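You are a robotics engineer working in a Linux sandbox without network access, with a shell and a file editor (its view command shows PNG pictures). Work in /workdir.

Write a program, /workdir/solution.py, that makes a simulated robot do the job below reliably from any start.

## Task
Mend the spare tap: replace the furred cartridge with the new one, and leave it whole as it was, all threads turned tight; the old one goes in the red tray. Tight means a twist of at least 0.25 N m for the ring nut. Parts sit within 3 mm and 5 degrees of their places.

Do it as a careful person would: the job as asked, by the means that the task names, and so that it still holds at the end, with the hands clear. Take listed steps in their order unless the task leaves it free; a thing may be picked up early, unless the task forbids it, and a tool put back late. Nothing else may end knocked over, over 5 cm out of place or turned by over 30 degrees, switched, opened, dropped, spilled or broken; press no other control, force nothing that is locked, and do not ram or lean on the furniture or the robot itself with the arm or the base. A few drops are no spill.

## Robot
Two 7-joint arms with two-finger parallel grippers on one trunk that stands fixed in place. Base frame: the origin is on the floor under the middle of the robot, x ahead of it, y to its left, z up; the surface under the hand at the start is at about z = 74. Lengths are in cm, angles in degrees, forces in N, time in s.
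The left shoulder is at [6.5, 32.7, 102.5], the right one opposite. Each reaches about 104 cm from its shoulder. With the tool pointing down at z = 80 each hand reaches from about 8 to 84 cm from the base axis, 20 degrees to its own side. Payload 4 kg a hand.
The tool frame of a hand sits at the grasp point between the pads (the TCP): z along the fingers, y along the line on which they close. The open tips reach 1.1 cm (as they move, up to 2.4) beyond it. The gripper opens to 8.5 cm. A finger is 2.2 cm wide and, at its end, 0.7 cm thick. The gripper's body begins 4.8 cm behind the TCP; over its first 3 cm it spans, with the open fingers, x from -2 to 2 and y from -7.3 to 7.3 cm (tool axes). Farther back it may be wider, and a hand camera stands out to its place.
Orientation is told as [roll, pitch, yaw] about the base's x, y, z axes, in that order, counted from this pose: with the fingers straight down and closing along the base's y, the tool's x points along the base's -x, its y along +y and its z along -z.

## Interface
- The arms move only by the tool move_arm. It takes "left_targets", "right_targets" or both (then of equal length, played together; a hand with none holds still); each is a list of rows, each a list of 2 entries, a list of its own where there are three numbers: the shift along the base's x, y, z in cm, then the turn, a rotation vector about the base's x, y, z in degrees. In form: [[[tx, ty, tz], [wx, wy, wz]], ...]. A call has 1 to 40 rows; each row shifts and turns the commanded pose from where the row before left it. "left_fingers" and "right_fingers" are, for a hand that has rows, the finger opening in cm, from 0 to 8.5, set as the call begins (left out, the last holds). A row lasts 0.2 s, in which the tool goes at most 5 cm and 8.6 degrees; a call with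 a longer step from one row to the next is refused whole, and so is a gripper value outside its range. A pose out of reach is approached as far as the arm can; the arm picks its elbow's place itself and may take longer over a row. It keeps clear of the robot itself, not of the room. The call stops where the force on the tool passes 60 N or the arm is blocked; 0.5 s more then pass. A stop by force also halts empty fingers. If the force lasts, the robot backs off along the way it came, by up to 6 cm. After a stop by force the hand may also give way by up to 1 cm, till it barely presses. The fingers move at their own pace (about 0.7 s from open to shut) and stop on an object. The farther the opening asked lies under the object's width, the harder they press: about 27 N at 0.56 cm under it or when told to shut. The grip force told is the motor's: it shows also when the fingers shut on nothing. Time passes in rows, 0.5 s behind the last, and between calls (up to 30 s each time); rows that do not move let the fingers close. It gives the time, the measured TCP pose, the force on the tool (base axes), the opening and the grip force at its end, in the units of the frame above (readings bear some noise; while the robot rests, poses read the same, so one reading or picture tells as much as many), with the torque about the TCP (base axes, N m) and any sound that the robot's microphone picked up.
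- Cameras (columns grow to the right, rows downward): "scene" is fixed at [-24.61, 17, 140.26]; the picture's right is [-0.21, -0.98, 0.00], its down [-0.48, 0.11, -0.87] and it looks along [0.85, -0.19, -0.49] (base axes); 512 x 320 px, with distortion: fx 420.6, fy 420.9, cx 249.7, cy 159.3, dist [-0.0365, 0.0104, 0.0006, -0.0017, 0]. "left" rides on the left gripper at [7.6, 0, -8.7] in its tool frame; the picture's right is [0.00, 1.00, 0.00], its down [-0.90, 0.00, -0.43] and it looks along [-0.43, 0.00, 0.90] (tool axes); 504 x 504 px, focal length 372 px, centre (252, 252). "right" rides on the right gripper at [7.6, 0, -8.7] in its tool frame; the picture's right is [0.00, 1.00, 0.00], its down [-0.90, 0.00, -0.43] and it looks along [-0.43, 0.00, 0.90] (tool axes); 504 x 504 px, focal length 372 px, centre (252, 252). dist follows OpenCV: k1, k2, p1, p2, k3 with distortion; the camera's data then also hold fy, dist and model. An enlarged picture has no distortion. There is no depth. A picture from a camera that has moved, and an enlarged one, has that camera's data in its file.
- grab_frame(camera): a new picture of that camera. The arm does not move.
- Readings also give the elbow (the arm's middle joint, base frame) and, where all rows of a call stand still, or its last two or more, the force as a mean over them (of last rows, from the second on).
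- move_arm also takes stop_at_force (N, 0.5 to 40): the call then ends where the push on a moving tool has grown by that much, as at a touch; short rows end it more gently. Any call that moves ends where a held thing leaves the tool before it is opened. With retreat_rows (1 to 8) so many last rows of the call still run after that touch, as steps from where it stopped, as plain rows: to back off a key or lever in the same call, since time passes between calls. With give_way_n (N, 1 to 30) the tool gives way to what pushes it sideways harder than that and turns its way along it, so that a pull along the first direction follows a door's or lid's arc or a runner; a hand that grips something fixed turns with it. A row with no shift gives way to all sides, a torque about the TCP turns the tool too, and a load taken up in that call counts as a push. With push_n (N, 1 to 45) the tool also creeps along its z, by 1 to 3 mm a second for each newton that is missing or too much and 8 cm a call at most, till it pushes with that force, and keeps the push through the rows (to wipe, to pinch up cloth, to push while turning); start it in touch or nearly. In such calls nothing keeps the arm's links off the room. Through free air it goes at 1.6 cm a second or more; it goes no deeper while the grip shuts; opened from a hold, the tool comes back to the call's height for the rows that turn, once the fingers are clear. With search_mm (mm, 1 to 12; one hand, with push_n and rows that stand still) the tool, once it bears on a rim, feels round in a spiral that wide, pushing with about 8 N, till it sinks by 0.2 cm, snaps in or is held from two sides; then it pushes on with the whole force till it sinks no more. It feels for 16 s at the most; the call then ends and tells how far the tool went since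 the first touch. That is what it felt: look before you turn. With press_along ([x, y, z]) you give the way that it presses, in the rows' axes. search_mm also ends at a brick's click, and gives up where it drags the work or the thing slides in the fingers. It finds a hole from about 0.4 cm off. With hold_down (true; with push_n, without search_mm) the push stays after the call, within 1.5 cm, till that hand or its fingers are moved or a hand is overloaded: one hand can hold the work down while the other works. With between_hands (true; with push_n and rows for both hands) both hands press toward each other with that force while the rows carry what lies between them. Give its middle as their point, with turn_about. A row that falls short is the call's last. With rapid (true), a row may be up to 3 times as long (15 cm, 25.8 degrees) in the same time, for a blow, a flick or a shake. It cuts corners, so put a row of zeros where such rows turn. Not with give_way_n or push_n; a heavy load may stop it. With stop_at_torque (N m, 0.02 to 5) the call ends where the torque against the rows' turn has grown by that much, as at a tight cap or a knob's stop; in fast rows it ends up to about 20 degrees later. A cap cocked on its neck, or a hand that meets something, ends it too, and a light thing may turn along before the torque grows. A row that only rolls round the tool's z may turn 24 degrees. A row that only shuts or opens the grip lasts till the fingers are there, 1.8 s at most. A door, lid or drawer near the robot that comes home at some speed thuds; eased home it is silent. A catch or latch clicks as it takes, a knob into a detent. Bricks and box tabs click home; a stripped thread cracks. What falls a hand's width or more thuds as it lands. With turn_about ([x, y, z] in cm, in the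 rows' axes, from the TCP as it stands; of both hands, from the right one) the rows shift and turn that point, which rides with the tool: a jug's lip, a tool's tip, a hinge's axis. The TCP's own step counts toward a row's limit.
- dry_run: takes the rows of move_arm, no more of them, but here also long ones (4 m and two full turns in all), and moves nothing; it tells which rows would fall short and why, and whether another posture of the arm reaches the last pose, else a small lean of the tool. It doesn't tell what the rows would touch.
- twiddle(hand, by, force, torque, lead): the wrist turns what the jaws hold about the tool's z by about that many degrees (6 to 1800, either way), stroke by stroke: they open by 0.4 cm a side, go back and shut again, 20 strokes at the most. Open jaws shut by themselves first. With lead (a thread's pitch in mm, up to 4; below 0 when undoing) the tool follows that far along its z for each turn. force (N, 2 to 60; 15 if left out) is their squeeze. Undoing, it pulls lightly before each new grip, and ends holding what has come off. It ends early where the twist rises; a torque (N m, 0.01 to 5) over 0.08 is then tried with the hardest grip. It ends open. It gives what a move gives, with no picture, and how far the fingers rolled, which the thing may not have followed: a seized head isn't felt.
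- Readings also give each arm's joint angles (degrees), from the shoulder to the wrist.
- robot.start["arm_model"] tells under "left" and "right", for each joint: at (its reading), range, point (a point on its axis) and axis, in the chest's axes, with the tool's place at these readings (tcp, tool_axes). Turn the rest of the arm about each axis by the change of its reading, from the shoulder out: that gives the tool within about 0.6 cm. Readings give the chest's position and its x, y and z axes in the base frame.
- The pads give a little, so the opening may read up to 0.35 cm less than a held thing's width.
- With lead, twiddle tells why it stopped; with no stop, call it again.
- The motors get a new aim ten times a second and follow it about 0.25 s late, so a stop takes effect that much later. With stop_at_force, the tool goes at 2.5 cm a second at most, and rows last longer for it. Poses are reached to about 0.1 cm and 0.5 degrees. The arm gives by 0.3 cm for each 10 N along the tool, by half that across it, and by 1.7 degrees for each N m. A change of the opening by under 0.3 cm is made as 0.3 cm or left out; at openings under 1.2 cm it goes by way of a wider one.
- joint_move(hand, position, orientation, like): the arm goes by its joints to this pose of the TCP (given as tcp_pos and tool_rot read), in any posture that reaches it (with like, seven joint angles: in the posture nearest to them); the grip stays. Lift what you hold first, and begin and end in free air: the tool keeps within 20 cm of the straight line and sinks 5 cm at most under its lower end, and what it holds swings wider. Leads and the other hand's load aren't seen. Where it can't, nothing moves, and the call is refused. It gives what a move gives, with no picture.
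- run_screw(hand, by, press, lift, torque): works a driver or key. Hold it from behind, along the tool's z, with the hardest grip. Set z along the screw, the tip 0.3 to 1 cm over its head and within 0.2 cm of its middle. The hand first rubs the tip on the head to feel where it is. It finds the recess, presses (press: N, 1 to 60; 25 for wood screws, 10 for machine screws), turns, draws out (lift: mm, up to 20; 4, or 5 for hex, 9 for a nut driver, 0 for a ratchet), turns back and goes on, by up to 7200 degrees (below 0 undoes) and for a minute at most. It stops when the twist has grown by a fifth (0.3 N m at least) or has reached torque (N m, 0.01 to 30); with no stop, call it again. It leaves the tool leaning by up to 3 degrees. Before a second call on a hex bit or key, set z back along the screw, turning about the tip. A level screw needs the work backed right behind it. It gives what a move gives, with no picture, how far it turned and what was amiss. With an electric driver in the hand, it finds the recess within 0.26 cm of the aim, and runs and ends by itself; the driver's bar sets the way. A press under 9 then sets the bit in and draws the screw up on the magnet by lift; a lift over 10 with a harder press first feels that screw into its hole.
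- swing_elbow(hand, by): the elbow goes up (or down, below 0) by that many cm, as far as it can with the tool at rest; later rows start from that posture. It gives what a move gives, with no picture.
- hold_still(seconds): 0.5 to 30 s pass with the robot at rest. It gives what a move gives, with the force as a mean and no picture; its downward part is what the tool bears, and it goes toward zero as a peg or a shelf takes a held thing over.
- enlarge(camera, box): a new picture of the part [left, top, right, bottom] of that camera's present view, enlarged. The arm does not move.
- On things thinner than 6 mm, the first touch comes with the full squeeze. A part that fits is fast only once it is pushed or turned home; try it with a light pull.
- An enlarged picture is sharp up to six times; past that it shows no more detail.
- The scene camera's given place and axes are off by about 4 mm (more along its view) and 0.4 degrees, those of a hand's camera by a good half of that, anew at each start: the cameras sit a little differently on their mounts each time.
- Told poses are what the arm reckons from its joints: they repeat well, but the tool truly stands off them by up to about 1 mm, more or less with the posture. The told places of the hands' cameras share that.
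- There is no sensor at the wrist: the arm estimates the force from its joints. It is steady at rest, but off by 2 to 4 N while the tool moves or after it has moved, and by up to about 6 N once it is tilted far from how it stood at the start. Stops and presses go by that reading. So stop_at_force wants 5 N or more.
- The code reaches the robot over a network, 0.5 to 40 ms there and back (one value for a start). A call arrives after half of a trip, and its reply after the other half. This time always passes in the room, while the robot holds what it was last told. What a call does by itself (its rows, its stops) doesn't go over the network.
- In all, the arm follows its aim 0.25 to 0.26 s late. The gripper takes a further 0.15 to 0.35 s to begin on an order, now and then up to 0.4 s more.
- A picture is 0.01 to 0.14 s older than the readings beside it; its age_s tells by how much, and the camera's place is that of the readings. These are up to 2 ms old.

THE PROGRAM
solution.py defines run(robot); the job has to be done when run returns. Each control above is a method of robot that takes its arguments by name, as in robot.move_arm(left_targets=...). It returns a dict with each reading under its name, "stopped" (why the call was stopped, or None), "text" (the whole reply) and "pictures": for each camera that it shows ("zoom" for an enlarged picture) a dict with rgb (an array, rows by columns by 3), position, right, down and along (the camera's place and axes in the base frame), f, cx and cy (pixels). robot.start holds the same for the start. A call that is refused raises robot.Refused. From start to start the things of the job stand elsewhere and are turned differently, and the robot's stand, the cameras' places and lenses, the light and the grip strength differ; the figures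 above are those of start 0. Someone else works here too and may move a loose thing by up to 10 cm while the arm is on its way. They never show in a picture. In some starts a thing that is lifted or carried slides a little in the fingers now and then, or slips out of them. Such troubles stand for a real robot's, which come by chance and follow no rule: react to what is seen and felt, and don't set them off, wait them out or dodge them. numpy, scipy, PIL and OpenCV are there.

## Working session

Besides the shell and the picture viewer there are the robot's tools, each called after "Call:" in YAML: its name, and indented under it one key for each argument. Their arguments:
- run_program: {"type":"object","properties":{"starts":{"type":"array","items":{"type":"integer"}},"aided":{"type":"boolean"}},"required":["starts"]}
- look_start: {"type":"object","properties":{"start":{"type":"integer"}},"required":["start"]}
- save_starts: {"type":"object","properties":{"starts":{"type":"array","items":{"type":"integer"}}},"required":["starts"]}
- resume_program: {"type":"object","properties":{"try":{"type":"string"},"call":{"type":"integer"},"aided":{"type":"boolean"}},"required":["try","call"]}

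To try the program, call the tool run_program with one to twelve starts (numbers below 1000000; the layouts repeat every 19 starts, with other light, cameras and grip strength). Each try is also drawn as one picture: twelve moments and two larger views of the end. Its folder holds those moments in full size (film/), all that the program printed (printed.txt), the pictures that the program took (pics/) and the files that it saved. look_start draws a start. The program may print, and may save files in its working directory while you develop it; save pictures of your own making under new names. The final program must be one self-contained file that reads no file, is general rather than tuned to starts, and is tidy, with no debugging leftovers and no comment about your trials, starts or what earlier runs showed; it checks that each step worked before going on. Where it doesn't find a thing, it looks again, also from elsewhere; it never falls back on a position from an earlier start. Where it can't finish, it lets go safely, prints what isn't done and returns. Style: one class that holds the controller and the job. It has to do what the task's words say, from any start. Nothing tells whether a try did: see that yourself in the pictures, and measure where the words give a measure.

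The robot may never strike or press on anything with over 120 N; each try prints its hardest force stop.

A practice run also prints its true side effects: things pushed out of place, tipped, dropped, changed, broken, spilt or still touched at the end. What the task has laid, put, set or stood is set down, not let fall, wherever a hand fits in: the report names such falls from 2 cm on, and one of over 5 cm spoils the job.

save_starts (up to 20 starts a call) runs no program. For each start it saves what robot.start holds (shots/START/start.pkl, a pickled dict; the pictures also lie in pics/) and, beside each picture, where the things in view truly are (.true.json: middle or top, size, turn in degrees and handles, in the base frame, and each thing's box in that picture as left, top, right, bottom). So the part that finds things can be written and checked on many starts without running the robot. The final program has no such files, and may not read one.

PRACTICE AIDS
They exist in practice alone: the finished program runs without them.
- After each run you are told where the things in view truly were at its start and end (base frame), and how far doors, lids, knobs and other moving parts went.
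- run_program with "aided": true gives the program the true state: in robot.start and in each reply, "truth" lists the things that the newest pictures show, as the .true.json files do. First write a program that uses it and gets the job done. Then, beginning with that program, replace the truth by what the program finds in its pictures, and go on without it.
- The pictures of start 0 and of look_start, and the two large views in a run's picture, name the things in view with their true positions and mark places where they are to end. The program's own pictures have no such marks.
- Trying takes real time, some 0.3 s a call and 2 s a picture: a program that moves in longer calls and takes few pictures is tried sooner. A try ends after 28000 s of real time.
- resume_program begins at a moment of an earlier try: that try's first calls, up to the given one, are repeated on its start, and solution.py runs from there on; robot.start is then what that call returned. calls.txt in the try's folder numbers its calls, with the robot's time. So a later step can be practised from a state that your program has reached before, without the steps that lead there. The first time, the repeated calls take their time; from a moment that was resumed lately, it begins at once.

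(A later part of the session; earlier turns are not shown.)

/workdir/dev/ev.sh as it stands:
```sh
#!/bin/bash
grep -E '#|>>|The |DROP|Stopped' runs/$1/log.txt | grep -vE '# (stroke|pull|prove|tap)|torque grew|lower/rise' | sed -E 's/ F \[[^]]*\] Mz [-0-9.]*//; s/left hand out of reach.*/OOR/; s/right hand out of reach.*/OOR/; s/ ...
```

```bash
cd /workdir; F='/None/{n++; if(n>2) next} !/None/{n=0} {print}'; grep leant runs/027_start4/log.txt | sed -E 's/ F \[[^]]*\] Mz [-0-9.]*//; s/ +/ /g' | cut -c1-190 | head -4;  grep -n 'met something' -B3 runs/027_start4/log.txt | cut -c1-190; echo; dev/ev.sh 027_start4 | sed -n '/DROP lever .32/,$p' | awk "$F" | head -42; echo ===9;  dev/ev.sh 027_start9 | sed -n '/DROP lever .55/,$p' | awk "$F" | head -20; echo ===6; dev/ev.sh 027_start6 | grep -B3 'way to it is blocked';  dev/ev.sh 027_start6 | sed -n '/DROP lever .64/,$p' | awk "$F" | head -12
```

```text
683 1265.8 travel/travel l [33.57, 14.93, 91.1] [-10.3, 63.7, 58.4] g 4.11 J [-41, 62, 155] E [31, 49, 132] >> the left forearm leant on something, up to 57 N | stopped in row 5 (left hand):
684 1267.2 travel/rise l [33.54, 15.03, 92.93] [-10.1, 63.8, 58.6] g 4.11 J [-41, 64, 153] E [29, 49, 134] >> the left upper arm leant on something, up to 17 N
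688 1270.5 travel/travel l [33.91, 14.81, 91.24] [-10.4, 63.8, 58.0] g 4.11 J [-40, 62, 154] E [31, 49, 132] >> the left forearm leant on something, up to 50 N | stopped in row 6 (left hand)
689 1271.8 travel/rise l [33.95, 14.92, 93.0] [-10.4, 63.8, 58.2] g 4.11 J [-41, 64, 152] E [30, 49, 134] >> the left upper arm leant on something, up to 17 N
199-    v16 take
200-  # find ring nut v16 at [64.1 -7.4 77.3] tilt 180 err [-0.13  0.1   0.05] ttilt 180 c 0.65 s 0.68 v 1.00
201-166  311.1 _run_code/take           l [64.05, -6.0, 78.84] [-0.8, 64.7, 89.5] F [-3.6, 0.0, 1.8] Mz 0.61 g 6.99 J [-79, 61, 138] E [45, 28, 117] >> stopped in row 4 (left hand): the forc
202:The ring nut: the fingers met something; trying again.

DROP lever [32.8, 12.7, 75.6] 90
The lever: it slipped out of the fingers.
 # find lever v71 at [36. 15.2 76.1] tilt 90 err [-0.07 0.14 0.01] eyaw 88.4 ttilt 90 c 0.58 s 0.47 v 1.00
 # find lever v72 at [36. 15.1 76.1] tilt 90 err [ 0.03 -0.02 0.01] eyaw 90.2 ttilt 90 c 0.68 s 0.51 v 1.00
 # find lever None v73 [32.8, 12.7, 75.6] 90
The lever: it is no longer where it was seen.
 # find lever v74 at [36. 15.1 76.1] tilt 90 err [-0.01 -0.09 0.01] eyaw 90.2 ttilt 90 c 0.55 s 0.43 v 1.00
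 # find lever v75 at [35.9 15.1 76.1] tilt 90 err [-0.09 -0.06 0.01] eyaw 89.9 ttilt 90 c 0.40 s 0.54 v 0.88
 # find lever v76 at [35.9 15.1 76.1] tilt 90 err [-0.09 -0.01 0.01] eyaw 89.9 ttilt 90 c 0.35 s 0.58 v 0.81
 # grip lever v78 at [40.9 14.5 78.8] tilt 90 err [ 0.04 -0.07 0.14] eyaw 92.2 ttilt 90 [0.52] in tool [0.92 0.02 1.4 ]
 # setdown 0.11
 # find lever v79 at [41. 14.6 76.1] tilt 90 err [-0.01 -0.02 0.01] eyaw 90.1 ttilt 90 c 0.57 s 0.45 v 1.00
 # find lever None v80 [37.5, 12.6, 75.6] 90
The lever: it is no longer where it was seen.
 # find lever v81 at [41. 14.6 76.1] tilt 90 err [ 0. -0.05 0.01] eyaw 91.0 ttilt 90 c 0.55 s 0.43 v 1.00
 # find lever None v82 [37.5, 12.6, 75.6] 90
The lever: it is no longer where it was seen.
 # find lever v83 at [41. 14.6 76.1] tilt 90 err [ 0.04 -0.03 0.01] eyaw 90.9 ttilt 90 c 0.55 s 0.45 v 1.00
 # find lever None v84 [37.5, 12.6, 75.6] 90
The lever: it is no longer where it was seen.
 # find lever v85 at [41. 14.5 76.1] tilt 90 err [-0.05 -0.08 0.01] eyaw 89.7 ttilt 90 c 0.57 s 0.43 v 1.00
 # find lever v86 at [41.1 14.5 76.1] tilt 90 err [0.09 0.01 0.01] eyaw 89.1 ttilt 90 c 0.41 s 0.57 v 1.00
 # find lever v87 at [41.2 14.5 76.1] tilt 90 err [ 0.13 -0.02 0.01] eyaw 89.0 ttilt 90 c 0.41 s 0.65 v 0.97
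683 1265.8 travel/travel l [33.57, 14.93, 91.1] [-10.3, 63.7, 58.4] g 4.11 J [-41, 62, 155] E [31, 49, 132] >> the left forearm leant on something, up to 57 N | stopped i
The lever: the way to its goal is blocked.
684 1267.2 travel/rise l [33.54, 15.03, 92.93] [-10.1, 63.8, 58.6] g 4.11 J [-41, 64, 153] E [29, 49, 134] >> the left upper arm leant on something, up to 17 N
688 1270.5 travel/travel l [33.91, 14.81, 91.24] [-10.4, 63.8, 58.0] g 4.11 J [-40, 62, 154] E [31, 49, 132] >> the left forearm leant on something, up to 50 N | stopped 
The lever: the way to its goal is blocked.
689 1271.8 travel/rise l [33.95, 14.92, 93.0] [-10.4, 63.8, 58.2] g 4.11 J [-41, 64, 152] E [30, 49, 134] >> the left upper arm leant on something, up to 17 N
693 1275.0 travel/travel l [33.95, 14.82, 91.31] [-9.5, 64.0, 58.8] g 4.11 J [-40, 63, 153] E [31, 49, 132] >> the left forearm leant on something, up to 44 N | stopped i
The lever: the way to its goal is blocked.
694 1276.3 travel/rise l [33.99, 14.95, 92.9] [-9.3, 64.2, 59.1] g 4.11 J [-40, 65, 152] E [30, 49, 133] >> the left upper arm leant on something, up to 20 N
698 1280.4 travel/travel l [33.85, 14.78, 91.21] [-10.0, 63.7, 57.9] g 4.11 J [-42, 64, 155] E [31, 48, 133] >> the left upper arm leant on something, up to 41 N | stoppe
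The lever: the way to its goal is blocked.
703 1285.2 travel/travel l [34.11, 14.98, 91.07] [-10.4, 63.8, 58.2] g 4.11 J [-42, 64, 155] E [31, 48, 132] >> the left forearm leant on something, up to 68 N | stopped 
The lever: the way to its goal is blocked.
704 1286.5 travel/rise l [34.2, 15.01, 92.93] [-10.8, 63.8, 57.9] g 4.11 J [-42, 66, 154] E [30, 48, 134] >> the left forearm leant on something, up to 13 N
708 1289.8 travel/travel l [34.34, 14.98, 90.96] [-10.9, 63.5, 57.9] g 4.11 J [-42, 63, 155] E [31, 49, 132] >> the left forearm leant on something, up to 68 N | stopped 
The lever: the way to its goal is blocked.
Stopped: the lever could not be brought to its place. Not done: push the lever on, check the tray.
710 1292.8 let_go/set_fingers l [34.87, 15.17, 90.46] [-12.7, 62.4, 56.6] g 6.45 J [-42, 62, 156] E [31, 49, 132] >> the left forearm leant on something, up to 9 N | hear
711 1293.5 clear_arm/rise l [34.84, 15.16, 93.09] [-12.4, 62.3, 56.8] g 6.45 J [-42, 65, 153] E [29, 48, 134] >> the left forearm leant on something, up to 9 N
===9
DROP lever [55.9, -20.4, 74.8] 180
The lever: it slipped out of the fingers.
 # find lever None v47 [55.9, -20.4, 74.8] 180
 # find lever None v48 [55.9, -20.4, 74.8] 180
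 # find lever v50 at [ 54.5 -17.2 77. ] tilt 173 err [ 0.34 -0.14 0.57] eyaw -177.6 ttilt 180 c 0.34 s 0.56 v 1.00
 # find lever v51 at [ 54.6 -17.2 77. ] tilt 173 err [ 0.28 -0.18 0.57] eyaw -180.0 ttilt 180 c 0.59 s 0.58 v 1.00
 # find lever None v52 [55.9, -20.4, 74.8] 180
The lever: it is no longer where it was seen.
 # find lever v53 at [ 54.5 -17.1 77. ] tilt 173 err [ 0.31 -0.06 0.57] eyaw -177.9 ttilt 180 c 0.50 s 0.55 v 1.00
 # find lever None v54 [55.9, -20.4, 74.8] 180
The lever: it is no longer where it was seen.
 # find lever v55 at [ 54.5 -17. 77. ] tilt 173 err [0.33 0.09 0.57] eyaw -177.5 ttilt 180 c 0.47 s 0.54 v 1.00
 # find lever None v56 [55.9, -20.4, 74.8] 180
The lever: it is no longer where it was seen.
 # find lever v57 at [ 54.5 -17.1 77. ] tilt 173 err [ 0.28 -0.02 0.57] eyaw -177.7 ttilt 180 c 0.54 s 0.54 v 1.00
 # find lever None v58 [55.9, -20.4, 74.8] 180
The lever: it is no longer where it was seen.
 # find lever v59 at [ 54.5 -17.1 77. ] tilt 173 err [ 0.33 -0.01 0.57] eyaw -177.6 ttilt 180 c 0.52 s 0.54 v 1.00
 # find lever None v60 [55.9, -20.4, 74.8] 180
The lever: it is no longer where it was seen.
===6
267 469.4 travel/raise_elbow r [59.75, 0.1, 92.92] [0.0, 0.2, -121.6] g 5.85 J [-89, -110, 176] E [46, -26, 112] >> OOR
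268 471.1 travel/travel r [60.35, -0.13, 90.49] [0.1, 0.2, -121.7] g 5.85 J [-91, -107, 175] E [47, -27, 111] >> OOR
269 471.9 travel/raise_elbow r [60.33, -0.12, 90.46] [0.0, 0.2, -121.6] g 5.85 J [-91, -107, 175] E [47, -27, 111] >> OOR
The new cartridge: the way to it is blocked.
DROP lever [64.6, 7.4, 76.0] 0
The lever: it slipped out of the fingers.
484 830.6 travel/travel r [56.75, -1.94, 92.92] [6.7, -2.3, -111.7] g 8.51 J [-90, -112, 175] E [46, -28, 113] >> OOR
485 831.4 travel/raise_elbow r [56.75, -1.94, 92.91] [6.7, -2.3, -111.7] g 8.51 J [-90, -112, 175] E [46, -28, 113] >> OOR
486 832.1 travel/travel r [56.79, -2.03, 92.83] [6.2, -2.0, -112.2] g 8.51 J [-90, -111, 175] E [46, -28, 113] >> OOR
487 832.9 travel/raise_elbow r [56.79, -2.03, 92.84] [6.3, -2.0, -112.2] g 8.51 J [-90, -111, 175] E [46, -28, 113] >> OOR
 # find lever v51 at [62.3 4.8 74. ] tilt 0 err [ 0.14 -0.06 0.05] eyaw -3.2 c 0.90 s 0.61 v 0.98
489 846.9 travel/travel r [56.87, -1.96, 92.82] [6.3, -2.0, -112.2] g 8.51 J [-90, -111, 175] E [47, -28, 113] >> OOR
490 847.7 travel/raise_elbow r [56.87, -1.98, 92.82] [6.3, -2.0, -112.2] g 8.51 J [-90, -111, 175] E [47, -28, 113] >> OOR
491 848.6 travel/travel r [56.87, -1.64, 92.72] [5.8, -1.7, -112.6] g 8.51 J [-81, -117, 175] E [47, -27, 110] >> OOR
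492 849.9 travel/raise_elbow r [56.89, -1.67, 92.82] [5.9, -1.8, -112.6] g 8.51 J [-94, -108, 175] E [46, -28, 114] >> OOR
 # find lever v52 at [62.2 4.8 74. ] tilt 0 err [ 0.06 -0.08 0.05] eyaw -2.5 c 0.90 s 0.63 v 0.98
```

```bash
cd /workdir && wc -l src/* dev/* && cat src/a_head.py
```

```text
  290 src/a_head.py
  169 src/b_find.py
  774 src/c_job.py
   64 dev/base.py
   72 dev/base2.py
    8 dev/build.sh
   27 dev/drop.py
    2 dev/ev.sh
    2 dev/last.sh
    9 dev/mk.sh
    9 dev/mont.py
   51 dev/vt.py
   54 dev/wrap.py
 1531 total
"""Mends the spare tap: lever off, ring nut off, old cartridge into the red tray,
new cartridge in, ring nut on and tight, lever back on as it pointed before.

Lengths are in cm and angles in degrees. A pose is a 4 x 4 matrix in the base frame. A part's
own frame lies in the middle of its underside, with z along its axis and x along its handle.
"""
from contextlib import suppress
from itertools import product
from types import SimpleNamespace as Record

import cv2
import numpy as np
from scipy.spatial.transform import Rotation

TABLE = 74.0
X, Y, Z = np.eye(3)
SIDE = {"left": 1, "right": -1}


# ---------------------------------------------------------------- poses

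def frame(position=(0, 0, 0), turn=(0, 0, 0)):
    """The pose with this position and this rotation vector."""
    pose = np.eye(4)
    pose[:3, :3] = Rotation.from_rotvec(np.array(turn, float), degrees=True).as_matrix()
    pose[:3, 3] = position
    return pose


def shifted(pose, shift):
    return frame(shift) @ pose


def carried(pose, points):
    return np.asarray(points, float) @ pose[:3, :3].T + pose[:3, 3]


def inverse(pose):
    return np.linalg.inv(pose)


def bearing(vector):
    return float(np.degrees(np.arctan2(vector[1], vector[0])))


def heading(angle):
    return np.array([np.cos(np.radians(angle)), np.sin(np.radians(angle)), 0.0])


def wrapped(angle, period=360):
    return (angle + period / 2) % period - period / 2


def apart(a, b):
    """The level distance between two points."""
    return float(np.hypot(a[0] - b[0], a[1] - b[1]))


def tilt(poses):
    return np.degrees(np.arccos(np.clip(poses[..., 2, 2], -1, 1)))


def turn_between(a, b):
    """The rotation vector that turns pose a into pose b."""
    return Rotation.from_matrix(b[:3, :3] @ a[:3, :3].T).as_rotvec(degrees=True)


# ---------------------------------------------------------------- shapes

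def shape(colour, profile=(), bars=()):
    """A turned body, given as its closed (radius, height) profile, with boxes (pose, size) on it."""
    section = np.zeros((600, 200), np.uint8)
    if profile:
        mirrored = [(-r, z) for r, z in profile]
        for half in (profile, mirrored):
            cv2.fillPoly(section, [np.round((np.array(half) + (0.2, 0.2)) * 50).astype(np.int32)], 1)
    return Record(colour=colour, profile=list(profile), bars=list(bars),
                  section=cv2.erode(section, np.ones((5, 5), np.uint8)) > 0)


CARTRIDGE = [(0, 0), (1.75, 0), (1.75, 4.03), (1.2, 4.03), (1.2, 5.0), (0.48, 5.0), (0.48, 6.76), (0, 6.76)]
SHAPES = {
    "new cartridge": shape("blue", CARTRIDGE),
    "old cartridge": shape("furred", CARTRIDGE),
    "stem": shape("brass", [(0, 5.0), (0.48, 5.0), (0.48, 6.76), (0, 6.76)]),
    "ring nut": shape("brass", [(2.15, 0), (2.55, 0), (2.55, 2.7), (2.25, 3.3), (1.3, 3.3), (1.3, 2.7), (2.15, 2.7)]),
    "lever": shape("steel", [(0.6, 0), (2.1, 0), (2.1, 2.0), (1.96, 2.66), (0, 3.0), (0, 1.8), (0.6, 1.8)],
                   [(frame((5.3, 0, 3.05), -12 * Y), (7.6, 1.55, 0.4))]),
    "tray": shape("red", bars=[(frame((0, 0, 1.1)), (10.0, 8.5, 2.2))]),
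    "base": shape("wood", bars=[(frame((0, 0, 0.6)), (8.0, 8.0, 1.2))]),
    "body": shape("steel", [(0, 1.2), (2.75, 1.2), (2.75, 1.6), (2.25, 1.6), (2.25, 7.6), (2.1, 7.6), (2.1, 8.6),
                           (1.8, 8.6), (1.8, 6.4), (0, 6.4)],
                  [(frame((6.3, 0, 5.45), -14 * Y), (9.6, 1.7, 1.7))]),
}
CORNERS = np.array(list(product((-0.5, 0.5), repeat=3)))


def ring(radius, height, count):
    angle = np.arange(count) * 2 * np.pi / count
    return np.stack([radius * np.cos(angle), radius * np.sin(angle), np.full(count, height)], 1)


def convex_pieces(form):
    """Point sets whose hulls together fill a shape."""
    bands = zip(form.profile, form.profile[1:])
    return ([np.vstack([ring(*a, 28), ring(*b, 28)]) for a, b in bands if a[1] < b[1]]
            + [carried(pose, CORNERS * size) for pose, size in form.bars])


def outline(name):
    return np.vstack(convex_pieces(SHAPES[name]))


def inside(form, points):
    radius = np.hypot(points[..., 0], points[..., 1])
    rows = np.clip(np.round((points[..., 2] + 0.2) * 50), 0, 599).astype(int)
    within = form.section[rows, np.clip(np.round((radius + 0.2) * 50), 0, 199).astype(int)]
    for pose, size in form.bars:
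        within = within | (np.abs(carried(inverse(pose), points)) < np.array(size) / 2 - 0.04).all(-1)
    return within


def edges(form, eye):
    """Points and directions along a shape's creases and along its outline as seen from eye."""
    points, directions = [], []

    def line(a, b):
        count = int(np.linalg.norm(b - a) / 0.2) + 2
        points.append(np.linspace(a, b, count))
        directions.append(np.tile((b - a) / np.linalg.norm(b - a), (count, 1)))

    for (r, z), (r_next, z_next) in zip(form.profile, form.profile[1:] + form.profile[:1]):
        if r > 0:
            points.append(ring(r, z, int(20 + 24 * r)))
            directions.append(np.cross(Z, points[-1]) / r)
        if r == r_next and z < z_next and 0 < r < np.hypot(*eye[:2]):
            for side in (-1, 1):
                rim = r * heading(bearing(eye) + side * np.degrees(np.arccos(r / np.hypot(*eye[:2]))))
                line(rim + z * Z, rim + z_next * Z)
    for pose, size in form.bars:
        corners = carried(pose, CORNERS * size)
        for corner, bit in product(range(8), (1, 2, 4)):
            if not corner & bit:
                line(corners[corner], corners[corner | bit])
    return np.vstack(points), np.vstack(directions)


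# ---------------------------------------------------------------- pictures

def project(view, points):
    local = (np.asarray(points) - view.camera[:3, 3]) @ view.camera[:3, :3]
    return view.focal * local[..., :2] / np.maximum(local[..., 2:], 1.0) + view.centre


def back_project(view, pixel, height):
    """The point at this height that a pixel shows."""
    ray = view.camera[:3, :3] @ np.append((np.asarray(pixel) - view.centre) / view.focal, 1)
    return view.camera[:3, 3] + ray * (height - view.camera[2, 3]) / min(ray[2], -0.05)


def covered(view, pieces):
    """The pixels that these convex point sets cover."""
    mask = np.zeros(view.size, np.uint8)
    for points in pieces:
        pixels = np.round(np.clip(project(view, points), -3000, 3000) * 8).astype(np.int32)
        cv2.fillConvexPoly(mask, cv2.convexHull(pixels), 1, shift=3)
    return mask > 0


def silhouette(view, things):
    return covered(view, [carried(pose, piece) for name, pose in things for piece in convex_pieces(SHAPES[name])])


def grown(mask, pixels):
    return cv2.dilate(mask.astype(np.uint8), cv2.getStructuringElement(cv2.MORPH_ELLIPSE, (2 * pixels + 1,) * 2)) > 0


def sampled(image, pixels):
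    """The image's values at an array (rows, columns, 2) of places; zero outside it."""
    return cv2.remap(image, pixels.astype(np.float32), None, cv2.INTER_LINEAR, borderMode=cv2.BORDER_CONSTANT)


def edge_tensor(rgb):
    level = cv2.GaussianBlur(np.log(rgb.astype(np.float32) + 20), (0, 0), 0.9)
    across, down = (cv2.Scharr(level, -1, *order, scale=1 / 32) for order in ((1, 0), (0, 1)))
    return np.dstack([(across * across).sum(2), (across * down).sum(2), (down * down).sum(2)])


def with_sheen(green, pale, tensor):
    """Adds to the green pixels the paler ones that join them without an edge between."""
    smooth = pale & (tensor[..., 0] + tensor[..., 2] < 0.045 ** 2)
    _, patches = cv2.connectedComponents(smooth.astype(np.uint8), connectivity=4)
    greenness = np.bincount(patches.ravel(), green.ravel()) / np.maximum(np.bincount(patches.ravel()), 1)
    return green | (smooth & (greenness[patches] > 0.3))


def colour_masks(rgb, tensor):
    """Sorts the pixels by colour, with the green of the table as the reference for the light's cast."""
    level = np.log(cv2.GaussianBlur(rgb.astype(np.float32), (0, 0), 1.0) + 8)
    red, blue = level[..., 0] - level[..., 1], level[..., 2] - level[..., 1]
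    green = (red < -0.22) & (blue > -0.35) & (blue < 0.15) & (level[..., 1] > 4)
    enough = green.mean() > 0.03
    red = red - (np.median(red[green]) if enough else -0.36)
    blue = blue - (np.median(blue[green]) if enough else -0.06)
    pale = (red < 0.24) & (blue > -0.2) & (blue < 0.11) & (level[..., 1] > 3.7)
    return {"table": with_sheen(pale & (red < 0.11), pale, tensor),
            "blue": (blue > 0.35) & (red < 0.15),
            "brass": (blue < -0.5) & (red < 0.8),
            "wood": (blue < -0.15) & (red > 0.25) & (red < 0.8),
            "red": red > 0.85,
            "steel": (red > 0.11) & (red < 0.6) & (blue > -0.1) & (blue < 0.35),
            "furred": (red > 0.11) & (red < 0.6) & (blue > -0.18) & (blue < 0.1)}


def backdrop(view, free):
    """The areas, such as floor and leaflets, that are too broad to be a part and cannot bear one."""
    plain = free & ~(view.masks["table"] | view.masks["wood"] | view.masks["red"])
    radius = int(4.5 * view.focal / (view.camera[2, 3] - TABLE))
    disc = cv2.getStructuringElement(cv2.MORPH_ELLIPSE, (2 * radius + 1,) * 2).astype(np.float32)
    filled, seen = (cv2.filter2D(mask.astype(np.float32), -1, disc / disc.sum()) for mask in (plain, free))
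    outside = (filled < 0.92 * seen) | (seen < 0.4)
    return plain & (cv2.distanceTransform(outside.astype(np.uint8), cv2.DIST_L2, 5) < radius)


def visible_edges(view, things, others=()):
    """The edge points of these things that the camera sees, with their normals in the picture."""
    eye = view.camera[:3, 3]
    found = [(pose, *edges(SHAPES[name], carried(inverse(pose), eye))) for name, pose in things]
    points = np.vstack([carried(pose, local) for pose, local, _ in found])
    directions = np.vstack([along @ pose[:3, :3].T for pose, _, along in found])
    rays = (eye - points) / np.linalg.norm(eye - points, axis=1, keepdims=True)
    steps = points[:, None] + rays[:, None] * (np.linspace(0.25, 3.7, 36) ** 2)[:, None]
    pixels = project(view, points)
    seen = sampled(view.clear, pixels[None])[0] > 0.99
    for name, pose in [*things, *others]:
        seen &= ~inside(SHAPES[name], carried(inverse(pose), steps)).any(1)
    tangents = (project(view, points + 0.01 * directions) - pixels)[seen]
    normals = tangents[:, ::-1] * (1, -1) / (np.linalg.norm(tangents, axis=1, keepdims=True) + 1e-9)
    return points[seen], normals


def edge_support(view, points, normals):
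    """For each row of points: how well the picture bears out edges there, from 0 to 1."""
    xx, xy, yy = np.moveaxis(sampled(view.tensor, project(view, points)), -1, 0)
    normal = xx * normals[:, 0] ** 2 + 2 * xy * normals[:, 0] * normals[:, 1] + yy * normals[:, 1] ** 2
    strength = np.sqrt(np.maximum(normal - 4 * (xx + yy - normal), 0))
    return (strength / (strength + 0.04)).mean(1)


def fit_edges(view, things, shifts, turns=(), others=(), rounds=4):
    """Moves things as one, by up to the given shifts and rotation vectors, onto the picture's edges.

    Returns the first thing's new pose and the support that the picture gives it.
    """
    moves = np.array([[*s, 0, 0, 0] for s in shifts] + [[0, 0, 0, *t] for t in turns], float)
    support, span = 0.0, 1.0
    for _ in range(rounds):
        points, normals = visible_edges(view, things, others)
        if len(points) < 30:
            return things[0][1], 0.0
        origin = carried(things[0][1], 2 * Z)
        effects = moves[:, None, :3] + np.cross(np.radians(moves[:, None, 3:]), points - origin)
        reaches = [np.abs(((project(view, points + e) - project(view, points)) * normals).sum(1)).mean() for e in effects]
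        counts = np.clip(np.ceil(np.array(reaches) * span / 1.2), 2, 0.5 * 9000 ** (1 / len(moves))).astype(int)
        amounts = span * np.array(list(product(*[np.linspace(-1, 1, 2 * n + 1) for n in counts])))
        scores = np.concatenate([edge_support(view, points + np.tensordot(part, effects, 1), normals)
                                 for part in np.array_split(amounts, len(amounts) // 1000 + 1)])
        move, support = amounts[scores.argmax()] @ moves, float(scores.max())
        change = frame(origin + move[:3], move[3:]) @ frame(-origin)
        things = [(name, change @ pose) for name, pose in things]
        span *= min(0.45, 1.6 / counts.min())
    return things[0][1], support


def fit_freely(view, name, pose, others):
    """Fits a part that may lean any way, from coarse edges to fine. Returns its pose and support."""
    scales = [(Record(**{**vars(view), "tensor": cv2.GaussianBlur(view.tensor, (0, 0), blur)}), span)
              for blur, span in ((3.0, 1.0), (1.5, 0.4))]

    def refined(start, image, span, rounds):
        turns = start[:3, :3].T[:3 if SHAPES[name].bars else 2]
        return fit_edges(image, [(name, start)], span * (view.camera[:3, :3] * (1.0, 1.0, 1.5)).T, 16 * span * turns, others, rounds)

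    trials = []
    for lean in [0 * X] + [28 * heading(angle) for angle in range(0, 360, 60)]:
        trial = pose @ frame(2 * Z, lean) @ frame(-2 * Z)
        for image, span in scales:
            trial, _ = refined(trial, image, span, 1)
        trials.append(refined(trial, view, 0.2, 1))
    return refined(max(trials, key=lambda trial: trial[1])[0], view, 0.25, 3)
```

```bash
cd /workdir && cat src/b_find.py
```

```text
# ---------------------------------------------------------------- finding things

def top_view(x, y, rows, columns):
    """A view straight down on a patch of the table, at four pixels to the centimetre."""
    return Record(camera=frame((x, y, TABLE + 1e4), 180 * X), focal=4e4, size=(rows, columns),
                  centre=np.array([columns // 2, rows // 2]))


PLAN = top_view(55, 0, 400, 360)
STAMP = top_view(0, 0, 91, 91)
GRID = np.dstack([*np.meshgrid(55 + (np.arange(360) - 180) / 4, (200 - np.arange(400)) / 4), np.zeros((400, 360))])
UPRIGHT = frame(TABLE * Z)
PALM = CORNERS * (3.0, 8.0, 1.0) - 5.7 * Z


def rectified(view, image, height):
    """The picture laid out on the plan, as if all that it shows were at this height."""
    return sampled(image.astype(np.float32), project(view, GRID + height * Z))


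def finger_pieces(gap):
    """Convex point sets in the tool's frame that hold the fingers and the palm."""
    tip, inner = 2.45 - 1.35 * (gap / 8.5) ** 2.8, gap / 2
    levels = [[(1.1, inner, inner + 0.7, tip), (1.1, inner, inner + 0.7, tip - 3.8)],
              [(0.7, inner + 0.5, inner + 1.2, tip - 1.5), (1.0, inner + 0.5, inner + 1.9, tip - 4.2)],
              [(1.2, inner + 0.2, inner + 2.2, tip - 4.8), (1.7, 1.0, 6.4 + gap / 10, -5.5)]]
    fingers = [np.array([(x * half, side * y, z) for half, *across, z in piece for y in across for x in (-1, 1)])
               for piece in levels for side in (-1, 1)]
    return fingers + [PALM]


def share(mask, region):
    return float(mask[region].mean()) if region.any() else 0.0


def resting(name, *turns):
    """A part turned by these rotation vectors, one after the other, with its lowest point on the table."""
    pose = np.eye(4)
    for turn in turns:
        pose = frame(turn=turn) @ pose
    return shifted(pose, (TABLE - carried(pose, outline(name))[:, 2].min()) * Z)


LEVER_ON_SIDE = [resting("lever", -8 * side * Z, 90 * side * X) for side in (-1, 1)]
RESTS = {"tray": [UPRIGHT],
         "lever": [UPRIGHT, resting("lever", 187 * Y), *LEVER_ON_SIDE],
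         "ring nut": [UPRIGHT, resting("ring nut", 90 * Y), resting("ring nut", 180 * Y)],
         "old cartridge": [UPRIGHT, resting("old cartridge", 90 * Y)],
         "new cartridge": [UPRIGHT, resting("new cartridge", 90 * Y)]}


def rated(view, name, pose, support, others):
    """A fitted pose with how well the colours in and around its outline agree, and how much is in sight."""
    whole, raised = silhouette(view, [(name, pose)]), pose[2, 3] > TABLE + 5
    free = (view.clear > 0) & ~silhouette(view, [other for other in others if other[0] != "base" and not raised])
    body, around = whole & free, grown(whole, 9) & ~grown(whole, 3) & free
    coloured = view.masks[SHAPES[name].colour]
    colour = -0.7 * share(coloured, around)
    if name.endswith("cartridge"):
        stem = silhouette(view, [("stem", pose)]) & free
        body &= ~stem
        colour -= max(0.0, 0.4 - share(view.masks["brass"] | view.masks["wood"], stem)) * (stem.sum() > 150)
    colour += share(coloured, body)
    points = carried(pose, outline(name))
    pixels = project(view, points)
    sight = share(free, whole) * np.mean((pixels >= 0).all(1) & (pixels < view.size[::-1]).all(1))
    alone = share(view.masks["table"], around) > 0.8 and colour > 0.45 and sight > 0.7
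    clashes = not raised and any(inside(SHAPES[other], carried(inverse(place), points)).mean() > 0.08 for other, place in others)
    return Record(pose=pose, support=support, colour=colour, sight=sight, score=colour + 3 * support, alone=alone,
                  credible=support > (0.42 if raised else 0.36 if alone else 0.53) and not clashes)


def is_round(name, pose):
    """Whether a thing in this pose looks the same however it is turned on the table."""
    return not SHAPES[name].bars and abs(pose[2, 2]) > 0.99


def match(view, name, pose, others):
    """Fits and rates a loose thing near this pose, keeping its height and lean."""
    turns = [] if is_round(name, pose) else [9 * Z]
    return rated(view, name, *fit_edges(view, [(name, pose)], [1.1 * X, 1.1 * Y], turns, others), others)


def proposals(view, name, rest, free):
    """The poses where the outline of a thing resting so stands out best in its colour."""
    height = np.median(carried(rest, outline(name))[:, 2]) + 0.4
    plan = rectified(view, np.where(view.masks[SHAPES[name].colour], 1.0, view.backdrop - 1.0) * free, height)
    yaws, layers = [0] if is_round(name, rest) else range(0, 360, 10), []
    for yaw in yaws:
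        stamp = silhouette(STAMP, [(name, frame(turn=yaw * Z) @ rest)])
        around = grown(stamp, 5) & ~grown(stamp, 2)
        layers.append(cv2.filter2D(plan, -1, (stamp / stamp.sum() - 0.6 * around / around.sum()).astype(np.float32)))
    layers, poses = np.array(layers), []
    peak = layers.max()
    while len(poses) < 18 and layers.max() > max(0.45, 0.8 * peak):
        layer, row, column = np.unravel_index(layers.argmax(), layers.shape)
        poses.append(frame(GRID[row, column], yaws[layer] * Z) @ rest)
        alike = np.abs(wrapped(np.array(yaws) - yaws[layer])) < 15
        layers[alike, max(row - 14, 0):row + 15, max(column - 14, 0):column + 15] = 0
    return poses


def table_matches(view, name, others):
    """Matches for a loose thing anywhere on the table, in each of its resting poses."""
    free = (view.clear > 0) & ~silhouette(view, [other for other in others if other[0] != "base"])
    return [match(view, name, pose, others) for rest in RESTS[name] for pose in proposals(view, name, rest, free)]


def is_plain(found):
    return found.credible and found.support > 0.57 and found.colour > 0.3 and found.sight > 0.6


def best_match(view, name, matches, others):
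    """The best credible match, or None. Unless it is plain or stands alone, the part may lean on something."""
    likely = sorted((m for m in matches if m.colour > 0.2 and m.sight > 0.35), key=lambda m: -m.score)
    credible = [m for m in likely if m.credible and m.score > 1.65]
    if name != "tray" and not any(is_plain(m) or m.alone for m in credible[:1]):
        for start in [m for m in likely if m.sight > 0.6][:2]:
            found = rated(view, name, *fit_freely(view, name, start.pose, others), others)
            lowest = carried(found.pose, outline(name))[:, 2].min()
            if found.credible and found.support > max(0.52, start.support + 0.06) and found.colour > 0.3 and lowest > TABLE - 0.6:
                found.pose = shifted(found.pose, max(0.0, TABLE - lowest) * Z)
                credible.append(found)
    return max(credible, key=lambda m: m.score, default=None)


SEAT = {"base": 0.0, "body": 0.0, "old cartridge": 6.4, "new cartridge": 6.4, "ring nut": 7.7, "lever": 11.4}
WHOLE_TAP = ["base", "body", "ring nut", "lever"]


def assembled(tap, names):
    return [(name, tap @ frame(SEAT[name] * Z)) for name in names]


def find_tap(view):
    """The pose of the whole tap in this picture, with x along its spout, or None."""
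    brass = cv2.GaussianBlur(rectified(view, view.masks["brass"] * view.clear, TABLE + SEAT["ring nut"] + 2), (0, 0), 6)
    for _ in range(4):
        row, column = np.unravel_index(brass.argmax(), brass.shape)
        if brass[row, column] < 0.08:
            break
        cv2.circle(brass, (int(column), int(row)), 24, 0, -1)
        trials = [fit_edges(view, assembled(frame(GRID[row, column], yaw * Z) @ UPRIGHT, WHOLE_TAP),
                            [2.6 * X, 2.6 * Y], rounds=1) for yaw in range(0, 360, 12)]
        tap = max(trials, key=lambda trial: trial[1])[0]
        tap, support = fit_edges(view, assembled(tap, WHOLE_TAP), [0.9 * X, 0.9 * Y], [8 * Z])
        base, body, nut, lever = assembled(tap, WHOLE_TAP)
        wood = share(view.masks["wood"], silhouette(view, [base]) & ~silhouette(view, [body, nut, lever]))
        ring_seen = share(view.masks["brass"], silhouette(view, [nut]) & ~silhouette(view, [lever]))
        if wood > 0.35 and ring_seen > 0.25 and support > 0.4:
            return tap
    return None


def tap_matches(view, name, tap, others):
    """Matches for a part on the tap's axis, seated or not."""
    seat = tap @ frame(SEAT[name] * Z)
    if not sampled(view.clear, project(view, seat[None, None, :3, 3]))[0, 0] and apart(seat[:3, 3], view.camera[:3, 3]) > 12:
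        return []
    matches = []
    for yaw, lift in product(range(0, 360, 20) if name == "lever" else [0], (0.3, 1.3, 2.3)):
        pose, support = fit_edges(view, [(name, seat @ frame(lift * Z, yaw * Z))], [0.05 * X, 0.05 * Y, 0.6 * Z],
                                  [11 * Z] * (name == "lever"), others)
        matches.append(rated(view, name, pose, support, others))
        if support > 0.55:
            break
    return matches
```

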